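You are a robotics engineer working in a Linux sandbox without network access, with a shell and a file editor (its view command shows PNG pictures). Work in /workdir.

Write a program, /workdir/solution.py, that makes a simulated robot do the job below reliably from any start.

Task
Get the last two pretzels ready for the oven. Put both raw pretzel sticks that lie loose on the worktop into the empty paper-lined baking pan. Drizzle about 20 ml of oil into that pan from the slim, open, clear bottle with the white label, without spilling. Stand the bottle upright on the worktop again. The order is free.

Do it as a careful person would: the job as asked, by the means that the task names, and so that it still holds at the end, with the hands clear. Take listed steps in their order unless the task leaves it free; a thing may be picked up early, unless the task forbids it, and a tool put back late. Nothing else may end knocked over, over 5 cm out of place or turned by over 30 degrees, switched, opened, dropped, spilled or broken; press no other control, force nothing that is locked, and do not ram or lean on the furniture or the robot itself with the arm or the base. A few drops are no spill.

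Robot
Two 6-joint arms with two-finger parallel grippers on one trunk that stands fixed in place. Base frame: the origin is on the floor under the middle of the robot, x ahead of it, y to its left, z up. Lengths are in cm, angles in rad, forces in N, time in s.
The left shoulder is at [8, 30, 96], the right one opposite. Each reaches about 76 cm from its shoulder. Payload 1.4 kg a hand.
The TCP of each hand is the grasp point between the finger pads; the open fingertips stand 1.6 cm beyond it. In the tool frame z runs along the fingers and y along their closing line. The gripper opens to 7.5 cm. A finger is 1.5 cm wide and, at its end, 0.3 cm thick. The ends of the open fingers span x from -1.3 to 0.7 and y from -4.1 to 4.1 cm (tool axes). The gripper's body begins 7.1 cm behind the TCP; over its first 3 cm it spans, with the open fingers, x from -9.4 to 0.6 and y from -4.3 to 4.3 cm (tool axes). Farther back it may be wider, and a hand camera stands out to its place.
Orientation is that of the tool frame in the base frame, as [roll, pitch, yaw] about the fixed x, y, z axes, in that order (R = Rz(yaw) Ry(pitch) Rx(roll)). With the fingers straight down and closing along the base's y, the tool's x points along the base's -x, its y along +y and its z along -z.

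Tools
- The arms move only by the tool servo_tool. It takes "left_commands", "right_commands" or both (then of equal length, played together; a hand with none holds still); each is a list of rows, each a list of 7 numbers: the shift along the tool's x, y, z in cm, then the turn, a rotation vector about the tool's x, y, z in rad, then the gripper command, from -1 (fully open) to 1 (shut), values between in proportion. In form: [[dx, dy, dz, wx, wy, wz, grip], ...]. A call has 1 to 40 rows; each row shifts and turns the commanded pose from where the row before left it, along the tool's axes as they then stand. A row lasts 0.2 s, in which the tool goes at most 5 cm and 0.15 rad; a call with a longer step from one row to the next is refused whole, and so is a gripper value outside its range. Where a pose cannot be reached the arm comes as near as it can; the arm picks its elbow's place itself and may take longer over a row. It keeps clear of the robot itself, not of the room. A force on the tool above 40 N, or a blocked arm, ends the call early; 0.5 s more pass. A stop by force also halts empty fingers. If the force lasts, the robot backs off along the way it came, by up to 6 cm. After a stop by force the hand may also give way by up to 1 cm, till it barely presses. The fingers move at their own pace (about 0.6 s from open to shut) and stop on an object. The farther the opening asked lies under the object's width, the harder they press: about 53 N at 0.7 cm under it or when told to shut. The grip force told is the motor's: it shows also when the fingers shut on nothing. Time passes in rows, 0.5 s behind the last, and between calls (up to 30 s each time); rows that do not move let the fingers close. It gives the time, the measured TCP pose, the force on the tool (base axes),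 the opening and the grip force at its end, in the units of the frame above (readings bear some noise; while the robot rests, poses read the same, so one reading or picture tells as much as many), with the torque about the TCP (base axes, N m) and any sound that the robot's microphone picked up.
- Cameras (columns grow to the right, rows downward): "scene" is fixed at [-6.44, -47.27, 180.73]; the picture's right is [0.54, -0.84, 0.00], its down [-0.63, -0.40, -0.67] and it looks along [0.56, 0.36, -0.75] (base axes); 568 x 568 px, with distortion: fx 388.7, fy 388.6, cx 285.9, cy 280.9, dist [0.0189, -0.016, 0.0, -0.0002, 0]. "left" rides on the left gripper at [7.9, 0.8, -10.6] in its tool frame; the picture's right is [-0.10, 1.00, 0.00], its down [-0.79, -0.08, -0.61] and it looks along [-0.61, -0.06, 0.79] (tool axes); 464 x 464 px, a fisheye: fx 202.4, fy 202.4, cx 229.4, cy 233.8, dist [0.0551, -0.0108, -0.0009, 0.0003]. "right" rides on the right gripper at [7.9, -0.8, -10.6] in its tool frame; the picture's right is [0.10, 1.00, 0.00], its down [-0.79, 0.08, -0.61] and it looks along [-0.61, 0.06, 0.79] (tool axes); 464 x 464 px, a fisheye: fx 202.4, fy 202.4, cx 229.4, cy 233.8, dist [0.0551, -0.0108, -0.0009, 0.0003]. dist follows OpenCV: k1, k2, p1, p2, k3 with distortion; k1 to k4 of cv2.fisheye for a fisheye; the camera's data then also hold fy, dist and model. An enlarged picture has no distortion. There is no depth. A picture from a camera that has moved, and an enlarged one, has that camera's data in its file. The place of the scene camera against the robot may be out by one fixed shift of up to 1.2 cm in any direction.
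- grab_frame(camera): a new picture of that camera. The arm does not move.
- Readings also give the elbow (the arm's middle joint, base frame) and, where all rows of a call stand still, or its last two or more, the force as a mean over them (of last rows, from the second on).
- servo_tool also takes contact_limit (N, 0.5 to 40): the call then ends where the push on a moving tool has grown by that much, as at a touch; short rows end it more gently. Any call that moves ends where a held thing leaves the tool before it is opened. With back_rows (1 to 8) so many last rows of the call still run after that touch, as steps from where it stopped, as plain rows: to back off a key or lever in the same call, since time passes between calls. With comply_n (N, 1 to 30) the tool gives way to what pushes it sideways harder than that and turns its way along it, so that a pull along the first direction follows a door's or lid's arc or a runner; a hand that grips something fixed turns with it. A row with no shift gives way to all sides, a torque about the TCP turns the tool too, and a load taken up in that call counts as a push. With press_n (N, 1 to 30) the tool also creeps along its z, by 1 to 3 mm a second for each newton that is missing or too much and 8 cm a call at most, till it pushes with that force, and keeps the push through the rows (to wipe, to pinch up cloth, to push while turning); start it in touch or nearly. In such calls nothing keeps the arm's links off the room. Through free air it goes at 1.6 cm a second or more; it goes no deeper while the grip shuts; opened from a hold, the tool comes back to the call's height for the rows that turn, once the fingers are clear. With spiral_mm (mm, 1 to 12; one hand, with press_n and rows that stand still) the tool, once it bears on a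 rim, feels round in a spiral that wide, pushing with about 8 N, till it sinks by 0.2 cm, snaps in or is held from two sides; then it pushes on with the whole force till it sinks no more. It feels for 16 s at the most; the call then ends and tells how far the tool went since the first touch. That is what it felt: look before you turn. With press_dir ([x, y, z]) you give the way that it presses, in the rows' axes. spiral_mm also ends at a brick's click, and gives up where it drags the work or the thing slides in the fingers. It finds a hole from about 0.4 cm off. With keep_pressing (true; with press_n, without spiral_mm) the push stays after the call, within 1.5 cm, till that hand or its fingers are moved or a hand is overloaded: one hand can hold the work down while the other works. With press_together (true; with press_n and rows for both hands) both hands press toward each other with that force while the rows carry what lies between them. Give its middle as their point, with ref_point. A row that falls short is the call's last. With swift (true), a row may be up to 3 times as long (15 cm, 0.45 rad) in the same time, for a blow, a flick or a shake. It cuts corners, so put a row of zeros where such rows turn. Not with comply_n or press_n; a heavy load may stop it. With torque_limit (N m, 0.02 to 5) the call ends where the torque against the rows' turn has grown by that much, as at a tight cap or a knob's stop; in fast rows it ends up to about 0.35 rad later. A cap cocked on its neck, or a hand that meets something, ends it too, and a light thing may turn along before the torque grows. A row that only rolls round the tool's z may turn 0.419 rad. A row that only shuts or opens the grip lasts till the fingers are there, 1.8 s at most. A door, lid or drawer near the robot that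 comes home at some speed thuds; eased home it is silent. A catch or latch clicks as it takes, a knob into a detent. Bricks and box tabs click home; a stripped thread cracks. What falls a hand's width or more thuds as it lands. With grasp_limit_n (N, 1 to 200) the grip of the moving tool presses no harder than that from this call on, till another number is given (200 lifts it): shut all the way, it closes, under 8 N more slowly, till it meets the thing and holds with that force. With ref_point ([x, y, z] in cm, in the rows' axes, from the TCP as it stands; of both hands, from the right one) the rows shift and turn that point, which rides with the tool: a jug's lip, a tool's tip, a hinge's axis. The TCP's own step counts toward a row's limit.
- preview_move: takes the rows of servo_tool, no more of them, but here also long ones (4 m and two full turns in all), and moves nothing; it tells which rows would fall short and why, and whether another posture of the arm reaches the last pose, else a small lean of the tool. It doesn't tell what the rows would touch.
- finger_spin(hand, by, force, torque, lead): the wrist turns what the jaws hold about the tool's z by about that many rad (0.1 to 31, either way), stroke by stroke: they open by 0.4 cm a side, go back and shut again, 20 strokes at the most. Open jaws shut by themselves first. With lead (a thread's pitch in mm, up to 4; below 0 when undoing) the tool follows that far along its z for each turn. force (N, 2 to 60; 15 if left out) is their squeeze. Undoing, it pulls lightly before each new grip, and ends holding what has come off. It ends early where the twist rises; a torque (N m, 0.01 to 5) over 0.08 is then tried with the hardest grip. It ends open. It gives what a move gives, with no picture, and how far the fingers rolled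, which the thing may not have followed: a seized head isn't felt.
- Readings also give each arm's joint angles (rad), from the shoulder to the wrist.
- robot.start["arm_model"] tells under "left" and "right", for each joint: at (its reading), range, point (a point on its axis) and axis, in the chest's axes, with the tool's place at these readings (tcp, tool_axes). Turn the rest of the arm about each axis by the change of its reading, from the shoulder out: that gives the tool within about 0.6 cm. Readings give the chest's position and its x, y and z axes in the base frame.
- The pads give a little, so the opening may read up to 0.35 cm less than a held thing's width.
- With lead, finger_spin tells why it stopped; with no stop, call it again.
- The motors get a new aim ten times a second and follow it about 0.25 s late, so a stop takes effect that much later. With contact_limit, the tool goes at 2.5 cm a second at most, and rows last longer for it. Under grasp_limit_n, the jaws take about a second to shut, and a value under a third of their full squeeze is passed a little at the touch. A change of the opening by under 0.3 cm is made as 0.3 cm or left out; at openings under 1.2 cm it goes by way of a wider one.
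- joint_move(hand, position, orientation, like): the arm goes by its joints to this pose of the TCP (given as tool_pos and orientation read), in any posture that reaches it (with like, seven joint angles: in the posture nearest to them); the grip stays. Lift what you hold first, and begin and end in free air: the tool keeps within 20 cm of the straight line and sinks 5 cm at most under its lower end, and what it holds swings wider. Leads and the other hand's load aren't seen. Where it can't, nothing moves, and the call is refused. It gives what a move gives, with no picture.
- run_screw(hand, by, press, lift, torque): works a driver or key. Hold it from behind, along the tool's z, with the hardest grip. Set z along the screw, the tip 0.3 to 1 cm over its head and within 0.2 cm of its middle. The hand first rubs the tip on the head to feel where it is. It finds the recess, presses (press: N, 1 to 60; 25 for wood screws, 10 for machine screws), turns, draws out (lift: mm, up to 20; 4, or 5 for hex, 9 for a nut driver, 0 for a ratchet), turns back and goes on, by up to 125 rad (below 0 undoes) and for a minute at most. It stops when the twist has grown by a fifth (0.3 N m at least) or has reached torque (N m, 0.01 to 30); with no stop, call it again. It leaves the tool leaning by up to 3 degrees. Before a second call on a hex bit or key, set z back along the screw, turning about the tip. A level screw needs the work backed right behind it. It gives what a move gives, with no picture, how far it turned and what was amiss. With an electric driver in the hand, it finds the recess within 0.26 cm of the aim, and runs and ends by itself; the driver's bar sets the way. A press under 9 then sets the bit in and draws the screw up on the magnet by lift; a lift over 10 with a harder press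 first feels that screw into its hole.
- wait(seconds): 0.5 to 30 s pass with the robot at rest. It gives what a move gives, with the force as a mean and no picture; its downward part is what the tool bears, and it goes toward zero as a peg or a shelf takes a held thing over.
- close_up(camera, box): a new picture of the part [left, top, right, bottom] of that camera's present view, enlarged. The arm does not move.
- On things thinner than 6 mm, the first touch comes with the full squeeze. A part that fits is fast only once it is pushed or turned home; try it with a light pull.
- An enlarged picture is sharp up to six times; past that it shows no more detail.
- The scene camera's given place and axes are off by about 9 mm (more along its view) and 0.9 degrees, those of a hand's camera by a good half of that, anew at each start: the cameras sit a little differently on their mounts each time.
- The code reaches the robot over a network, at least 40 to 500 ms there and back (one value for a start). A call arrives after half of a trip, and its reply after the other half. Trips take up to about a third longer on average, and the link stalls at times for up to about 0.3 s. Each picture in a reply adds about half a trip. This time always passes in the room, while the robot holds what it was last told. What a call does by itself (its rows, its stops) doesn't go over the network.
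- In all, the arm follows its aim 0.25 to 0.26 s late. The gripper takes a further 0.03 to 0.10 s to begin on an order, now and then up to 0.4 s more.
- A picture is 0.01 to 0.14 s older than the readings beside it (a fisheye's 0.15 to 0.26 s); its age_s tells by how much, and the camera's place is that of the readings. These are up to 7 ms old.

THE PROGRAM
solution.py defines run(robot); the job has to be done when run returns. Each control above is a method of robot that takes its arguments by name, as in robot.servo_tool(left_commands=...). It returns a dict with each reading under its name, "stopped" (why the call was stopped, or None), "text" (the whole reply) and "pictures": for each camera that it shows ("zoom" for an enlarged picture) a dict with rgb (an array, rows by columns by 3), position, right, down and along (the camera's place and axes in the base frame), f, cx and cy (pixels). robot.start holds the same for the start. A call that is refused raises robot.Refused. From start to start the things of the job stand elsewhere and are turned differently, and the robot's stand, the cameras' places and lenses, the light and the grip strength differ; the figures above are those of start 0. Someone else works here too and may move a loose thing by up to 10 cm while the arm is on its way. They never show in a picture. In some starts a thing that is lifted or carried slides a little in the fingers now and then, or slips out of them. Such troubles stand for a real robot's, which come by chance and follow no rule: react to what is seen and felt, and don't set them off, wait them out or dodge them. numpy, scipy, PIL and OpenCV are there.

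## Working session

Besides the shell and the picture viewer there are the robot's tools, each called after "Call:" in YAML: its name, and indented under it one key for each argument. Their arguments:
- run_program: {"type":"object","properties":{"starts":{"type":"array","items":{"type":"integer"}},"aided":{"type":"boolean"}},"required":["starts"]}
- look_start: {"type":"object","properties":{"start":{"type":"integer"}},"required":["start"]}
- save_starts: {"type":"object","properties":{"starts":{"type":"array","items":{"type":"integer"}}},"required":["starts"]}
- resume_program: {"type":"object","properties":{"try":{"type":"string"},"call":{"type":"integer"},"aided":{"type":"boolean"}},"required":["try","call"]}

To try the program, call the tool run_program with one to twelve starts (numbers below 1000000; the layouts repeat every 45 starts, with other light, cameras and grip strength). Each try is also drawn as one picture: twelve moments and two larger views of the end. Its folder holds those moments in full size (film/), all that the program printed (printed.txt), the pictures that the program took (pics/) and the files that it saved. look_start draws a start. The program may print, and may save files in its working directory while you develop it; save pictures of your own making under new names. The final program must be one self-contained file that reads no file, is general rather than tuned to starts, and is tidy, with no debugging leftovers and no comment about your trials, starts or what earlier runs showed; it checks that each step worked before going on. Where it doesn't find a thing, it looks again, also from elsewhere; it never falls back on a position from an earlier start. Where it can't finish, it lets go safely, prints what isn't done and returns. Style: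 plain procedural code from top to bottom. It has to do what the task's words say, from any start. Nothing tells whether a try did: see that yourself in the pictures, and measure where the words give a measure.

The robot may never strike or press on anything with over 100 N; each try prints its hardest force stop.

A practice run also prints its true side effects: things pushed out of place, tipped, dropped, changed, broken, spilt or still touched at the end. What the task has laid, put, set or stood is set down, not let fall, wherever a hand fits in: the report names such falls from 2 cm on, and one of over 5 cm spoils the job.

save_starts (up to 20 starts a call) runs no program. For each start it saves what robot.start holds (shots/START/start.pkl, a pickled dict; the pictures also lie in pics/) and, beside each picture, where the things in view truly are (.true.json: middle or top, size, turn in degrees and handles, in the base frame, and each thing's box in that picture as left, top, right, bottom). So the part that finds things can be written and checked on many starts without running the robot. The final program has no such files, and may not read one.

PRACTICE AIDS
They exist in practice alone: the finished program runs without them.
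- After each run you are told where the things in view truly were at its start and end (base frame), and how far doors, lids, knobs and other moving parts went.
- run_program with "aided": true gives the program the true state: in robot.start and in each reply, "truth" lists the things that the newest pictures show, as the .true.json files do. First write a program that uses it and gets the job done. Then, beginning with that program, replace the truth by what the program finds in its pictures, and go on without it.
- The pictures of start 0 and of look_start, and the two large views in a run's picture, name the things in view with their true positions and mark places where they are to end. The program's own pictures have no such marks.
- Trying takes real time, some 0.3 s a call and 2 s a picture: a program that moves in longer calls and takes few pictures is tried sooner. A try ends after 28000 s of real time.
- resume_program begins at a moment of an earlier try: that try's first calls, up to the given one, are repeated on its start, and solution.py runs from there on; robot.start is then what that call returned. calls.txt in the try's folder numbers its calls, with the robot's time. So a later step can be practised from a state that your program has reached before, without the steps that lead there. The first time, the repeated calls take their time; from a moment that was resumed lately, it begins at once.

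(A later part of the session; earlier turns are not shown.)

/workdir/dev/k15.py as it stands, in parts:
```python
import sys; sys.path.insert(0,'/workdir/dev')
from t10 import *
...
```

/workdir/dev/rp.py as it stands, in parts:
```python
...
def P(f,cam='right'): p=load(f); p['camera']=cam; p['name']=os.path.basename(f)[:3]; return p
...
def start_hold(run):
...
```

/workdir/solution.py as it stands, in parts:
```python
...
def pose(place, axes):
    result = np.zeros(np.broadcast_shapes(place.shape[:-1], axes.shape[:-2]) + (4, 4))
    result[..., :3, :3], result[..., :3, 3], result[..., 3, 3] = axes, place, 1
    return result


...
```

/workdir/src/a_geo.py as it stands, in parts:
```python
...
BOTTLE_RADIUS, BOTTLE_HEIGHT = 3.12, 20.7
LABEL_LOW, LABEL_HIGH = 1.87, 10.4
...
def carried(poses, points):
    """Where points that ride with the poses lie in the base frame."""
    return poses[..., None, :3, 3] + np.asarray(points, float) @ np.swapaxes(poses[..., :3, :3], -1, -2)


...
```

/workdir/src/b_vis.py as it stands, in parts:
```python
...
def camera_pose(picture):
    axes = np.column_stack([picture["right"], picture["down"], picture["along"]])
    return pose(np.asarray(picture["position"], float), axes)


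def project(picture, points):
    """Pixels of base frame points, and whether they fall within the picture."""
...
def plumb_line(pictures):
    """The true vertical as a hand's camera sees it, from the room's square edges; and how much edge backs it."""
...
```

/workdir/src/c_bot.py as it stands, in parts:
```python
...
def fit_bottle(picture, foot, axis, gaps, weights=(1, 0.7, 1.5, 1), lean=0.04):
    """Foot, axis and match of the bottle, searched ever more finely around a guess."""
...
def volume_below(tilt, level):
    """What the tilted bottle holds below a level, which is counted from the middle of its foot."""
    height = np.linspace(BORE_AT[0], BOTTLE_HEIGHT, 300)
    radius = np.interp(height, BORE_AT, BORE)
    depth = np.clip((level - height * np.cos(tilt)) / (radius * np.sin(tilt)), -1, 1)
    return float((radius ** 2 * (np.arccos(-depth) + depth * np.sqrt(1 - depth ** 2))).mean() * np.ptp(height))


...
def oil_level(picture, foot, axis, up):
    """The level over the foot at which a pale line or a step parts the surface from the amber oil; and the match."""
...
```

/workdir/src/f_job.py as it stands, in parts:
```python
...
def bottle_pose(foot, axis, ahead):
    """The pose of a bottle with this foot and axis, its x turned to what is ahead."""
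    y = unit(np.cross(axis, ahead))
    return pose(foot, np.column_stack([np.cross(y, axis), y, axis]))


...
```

View /tmp/m.png

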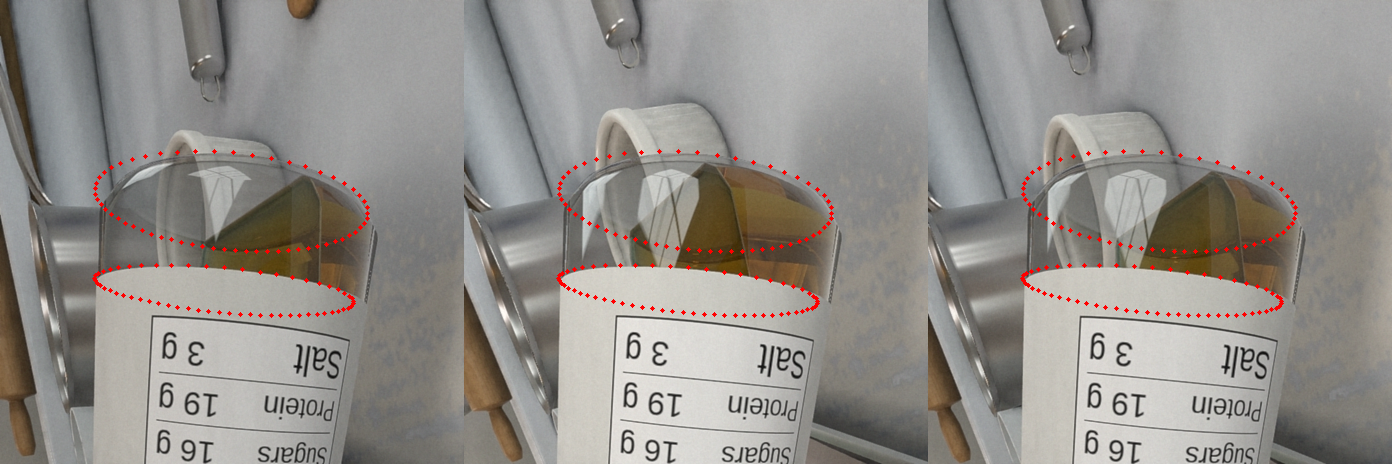

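```bash
cd /workdir/dev; grep -n -A42 "^def fit_bottle" ../src/c_bot.py | cut -d- -f2- | cut -c1-130; cat > /tmp/q5.py <<'E'
import sys; sys.path.insert(0,'/workdir/dev')
from rp import *
run='049_start662636'
code,F,cam,first,pic,home,match,tz=start_hold(run)
i=[i for i in sorted(F) if code[i:i+3] in('gsW','gWz') and code[i-4:i+1]=='gsgsg'][0]
up,sup=plumb_line([P(F[i-2],cam),P(F[i],cam)])
W=[i for i in sorted(F) if code[i]=='z' and code[i-1]=='W']
ims=[]
for dx,dy in ((0,0),(-.5,.25),(-.5,-.25),(-1,.3),(-1,-.3)):
    g=carried(home,[[dx,dy,0]])[0]
    f,a,m=fit_bottle(pic,g,home[:3,2],(0.1,0.04),(1,0,1.5,0),0.02); h=bottle_pose(f,a,tz); o=[]
    for i in W:
        p=P(F[i],cam); b=camera_pose(p)@np.linalg.inv(camera_pose(pic))@h
        level,mm=oil_level(p,b[:3,3],b[:3,2],up); o.append('%.1f'%volume_below(np.arccos(b[:3,2]@up),level))
    print((dx,dy),np.round((np.linalg.inv(home)@h)[:3,3],2).tolist(),np.round(a,3).tolist(),'m %.2f'%m,*o,flush=True)
    o=pic['rgb'].copy(); th=np.linspace(0,2*np.pi,60)
    for z in (0.1,LABEL_LOW):
        for q in project(pic,carried(h,np.column_stack([BOTTLE_RADIUS*np.cos(th),BOTTLE_RADIUS*np.sin(th),z+0*th])))[0]: cv2.circle(o,tuple(int(x) for x in q),2,(255,0,0),-1)
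    ims.append(o)
put(ims,3)
E
timeout 150 python3 /tmp/q5.py
```

```text
62:def fit_bottle(picture, foot, axis, gaps, weights=(1, 0.7, 1.5, 1), lean=0.04):
    """Foot, axis and match of the bottle, searched ever more finely around a guess."""
    sight = foot + LABEL_LOW * axis - picture["position"]
    sight = unit(sight - BOTTLE_RADIUS * heading(bearing(sight)))
    side = unit(np.cross(axis, sight))
    shifts = np.array([sight, side, np.cross(sight, side)])
    leans = np.array([np.cross(side, axis), side])
    distance = length(foot - picture["position"])
    per_cm = picture["f"] / distance

    def placed(g):
        tilted = unit(axis + g[:, 3:] @ leans)
        return foot + g[:, :3] @ shifts + 2 * (axis - tilted), tilted

    def score(g):
        return bottle_match(picture, colours, *placed(g), gap, weights) - 0.004 * dot(g[:, 3:], g[:, 3:]) / lean ** 2

    guess, white = np.zeros(5), worktop_white(picture, log_colours(picture, 1.0))
    for gap in np.maximum(gaps, 1 / per_cm):
        colours = log_colours(picture, max(0.6, 0.5 * gap * per_cm), 0.2 * per_cm) - white
        guess, match = search(score, guess, [0.35 * gap * distance, 1.5 * gap, 1.2 * gap, lean, lean / 2], 7, 200)
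    foot, axis = placed(guess[None])
    return foot[0], axis[0], match


def bottle_hints(picture, near):
    """Up to three places where a white label seems to stand over a band of oil."""
    eye = picture["position"]
    image = log_colours(picture, 1.0)
    colours = image - worktop_white(picture, image)
    if near is None:
        grid = ground_grid(WORKTOP, 0.7).reshape(1, -1, 3)
        grid = grid[:, within_reach(grid[0], 8)]
    else:
        grid = np.column_stack(combinations(np.arange(-16, 16, 0.7), np.arange(-16, 16, 0.7), [0]))
        grid = near * [1, 1, 0] + grid[length(grid) < 16] + along(WORKTOP + np.arange(-2.4, 4, 1.2), UP)[:, None]
    front = along(BOTTLE_RADIUS, heading(bearing(eye - grid))) + UP
    (ground, _), (band, seen), (label, _) = (sample(picture, colours, grid + front + h * UP) for h in (-2.5, 0, 1.8))
    likely = np.minimum(oily(label - band), (ground - band)[..., 2] + 0.1)
    likely *= seen * (label.mean(-1) > -0.7) * (np.abs(yellow(label)) < 0.25) * (length((grid - eye)[..., :2]) > 11)
    best = np.argsort(-likely.ravel())[:900]
    grid, front = grid.reshape(-1, 3)[best], front.reshape(-1, 3)[best]
    feet = np.concatenate([eye + scale * (grid + front - eye) - front for scale in (0.72, 0.85, 1.0, 1.17)])
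(0, 0) [0.01, 0.0, 0.0] [0.005, 0.045, 0.999] m 0.67 32.4 37.3 46.2 51.4 38.7 34.3 31.3 30.1 29.1 27.9 25.2
(-0.5, 0.25) [0.01, 0.0, 0.0] [0.004, 0.044, 0.999] m 0.67 32.4 37.3 46.2 51.3 38.7 34.3 31.3 30.1 29.1 27.9 25.2
(-0.5, -0.25) [0.01, 0.0, 0.0] [0.005, 0.044, 0.999] m 0.67 32.5 37.4 46.2 51.4 38.8 34.3 31.4 30.1 29.1 27.9 25.2
(-1, 0.3) [0.01, 0.0, 0.0] [0.004, 0.044, 0.999] m 0.67 32.4 37.3 46.2 51.4 38.7 34.3 31.3 30.1 29.1 27.9 25.2
(-1, -0.3) [-0.32, 0.09, 0.11] [-0.005, 0.042, 0.999] m 0.60 40.8 44.2 50.8 54.8 43.8 39.4 36.5 35.2 34.2 32.9 30.2
```

View /tmp/m.png

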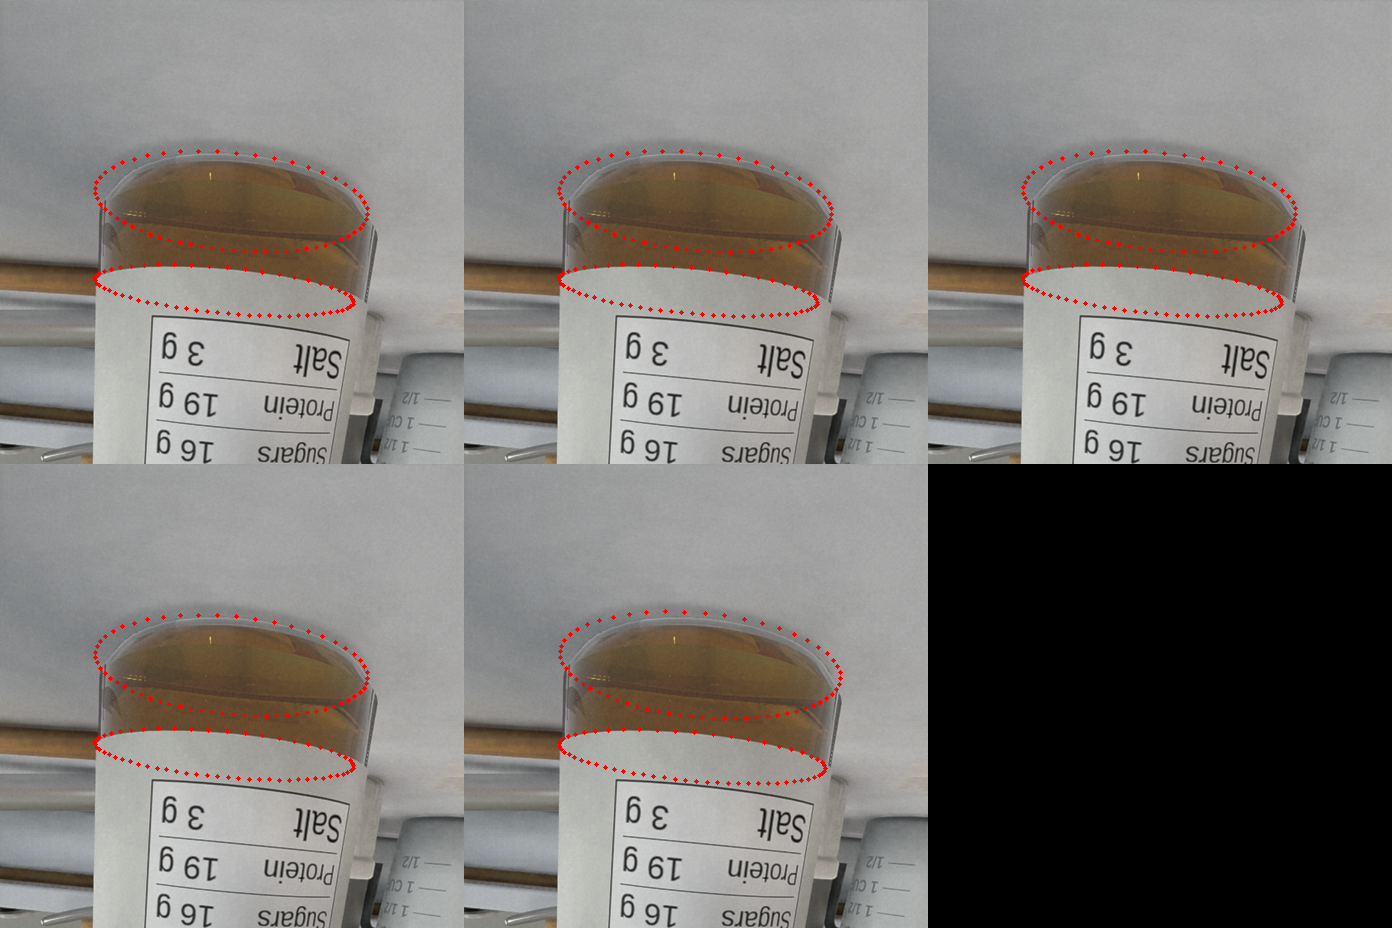

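```bash
cd /workdir/dev; cat > /tmp/q6.py <<'E'
import sys; sys.path.insert(0,'/workdir/dev')
from rp import *
run='049_start662636'
code,F,cam,first,pic,home,match,tz=start_hold(run)
i=[i for i in sorted(F) if code[i:i+3] in('gsW','gWz') and code[i-4:i+1]=='gsgsg'][0]
up,sup=plumb_line([P(F[i-2],cam),P(F[i],cam)])
W=[i for i in sorted(F) if code[i]=='z' and code[i-1]=='W']
for d in ((-.5,.15,.17),(-.7,.2,.24),(-.9,.25,.3)):
    h=home@pose(np.array(d),np.eye(3)); o=[]
    for i in W[:4]+W[-1:]:
        p=P(F[i],cam); b=camera_pose(p)@np.linalg.inv(camera_pose(pic))@h
        level,mm=oil_level(p,b[:3,3],b[:3,2],up); o.append(volume_below(np.arccos(b[:3,2]@up),level))
    print(d,np.round(o,1).tolist(),'poured %.1f'%(o[2]-o[4]))
E
timeout 100 python3 /tmp/q6.py; cd ..; cmp solution.py runs/049_start879673/solution.py && echo same-as-tested; grep -nE "open\(|truth|pickle|imwrite|\.save\(|import " solution.py | head
```

```text
(-0.5, 0.15, 0.17) [47.8, 49.8, 54.4, 57.5, 34.0] poured 20.5
(-0.7, 0.2, 0.24) [53.8, 54.5, 57.3, 59.5, 37.3] poured 20.0
(-0.9, 0.25, 0.3) [60.1, 59.5, 60.5, 61.8, 40.9] poured 19.6
same-as-tested
5:from types import SimpleNamespace
7:import cv2
8:import numpy as np
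9:from scipy.spatial.transform import Rotation
```

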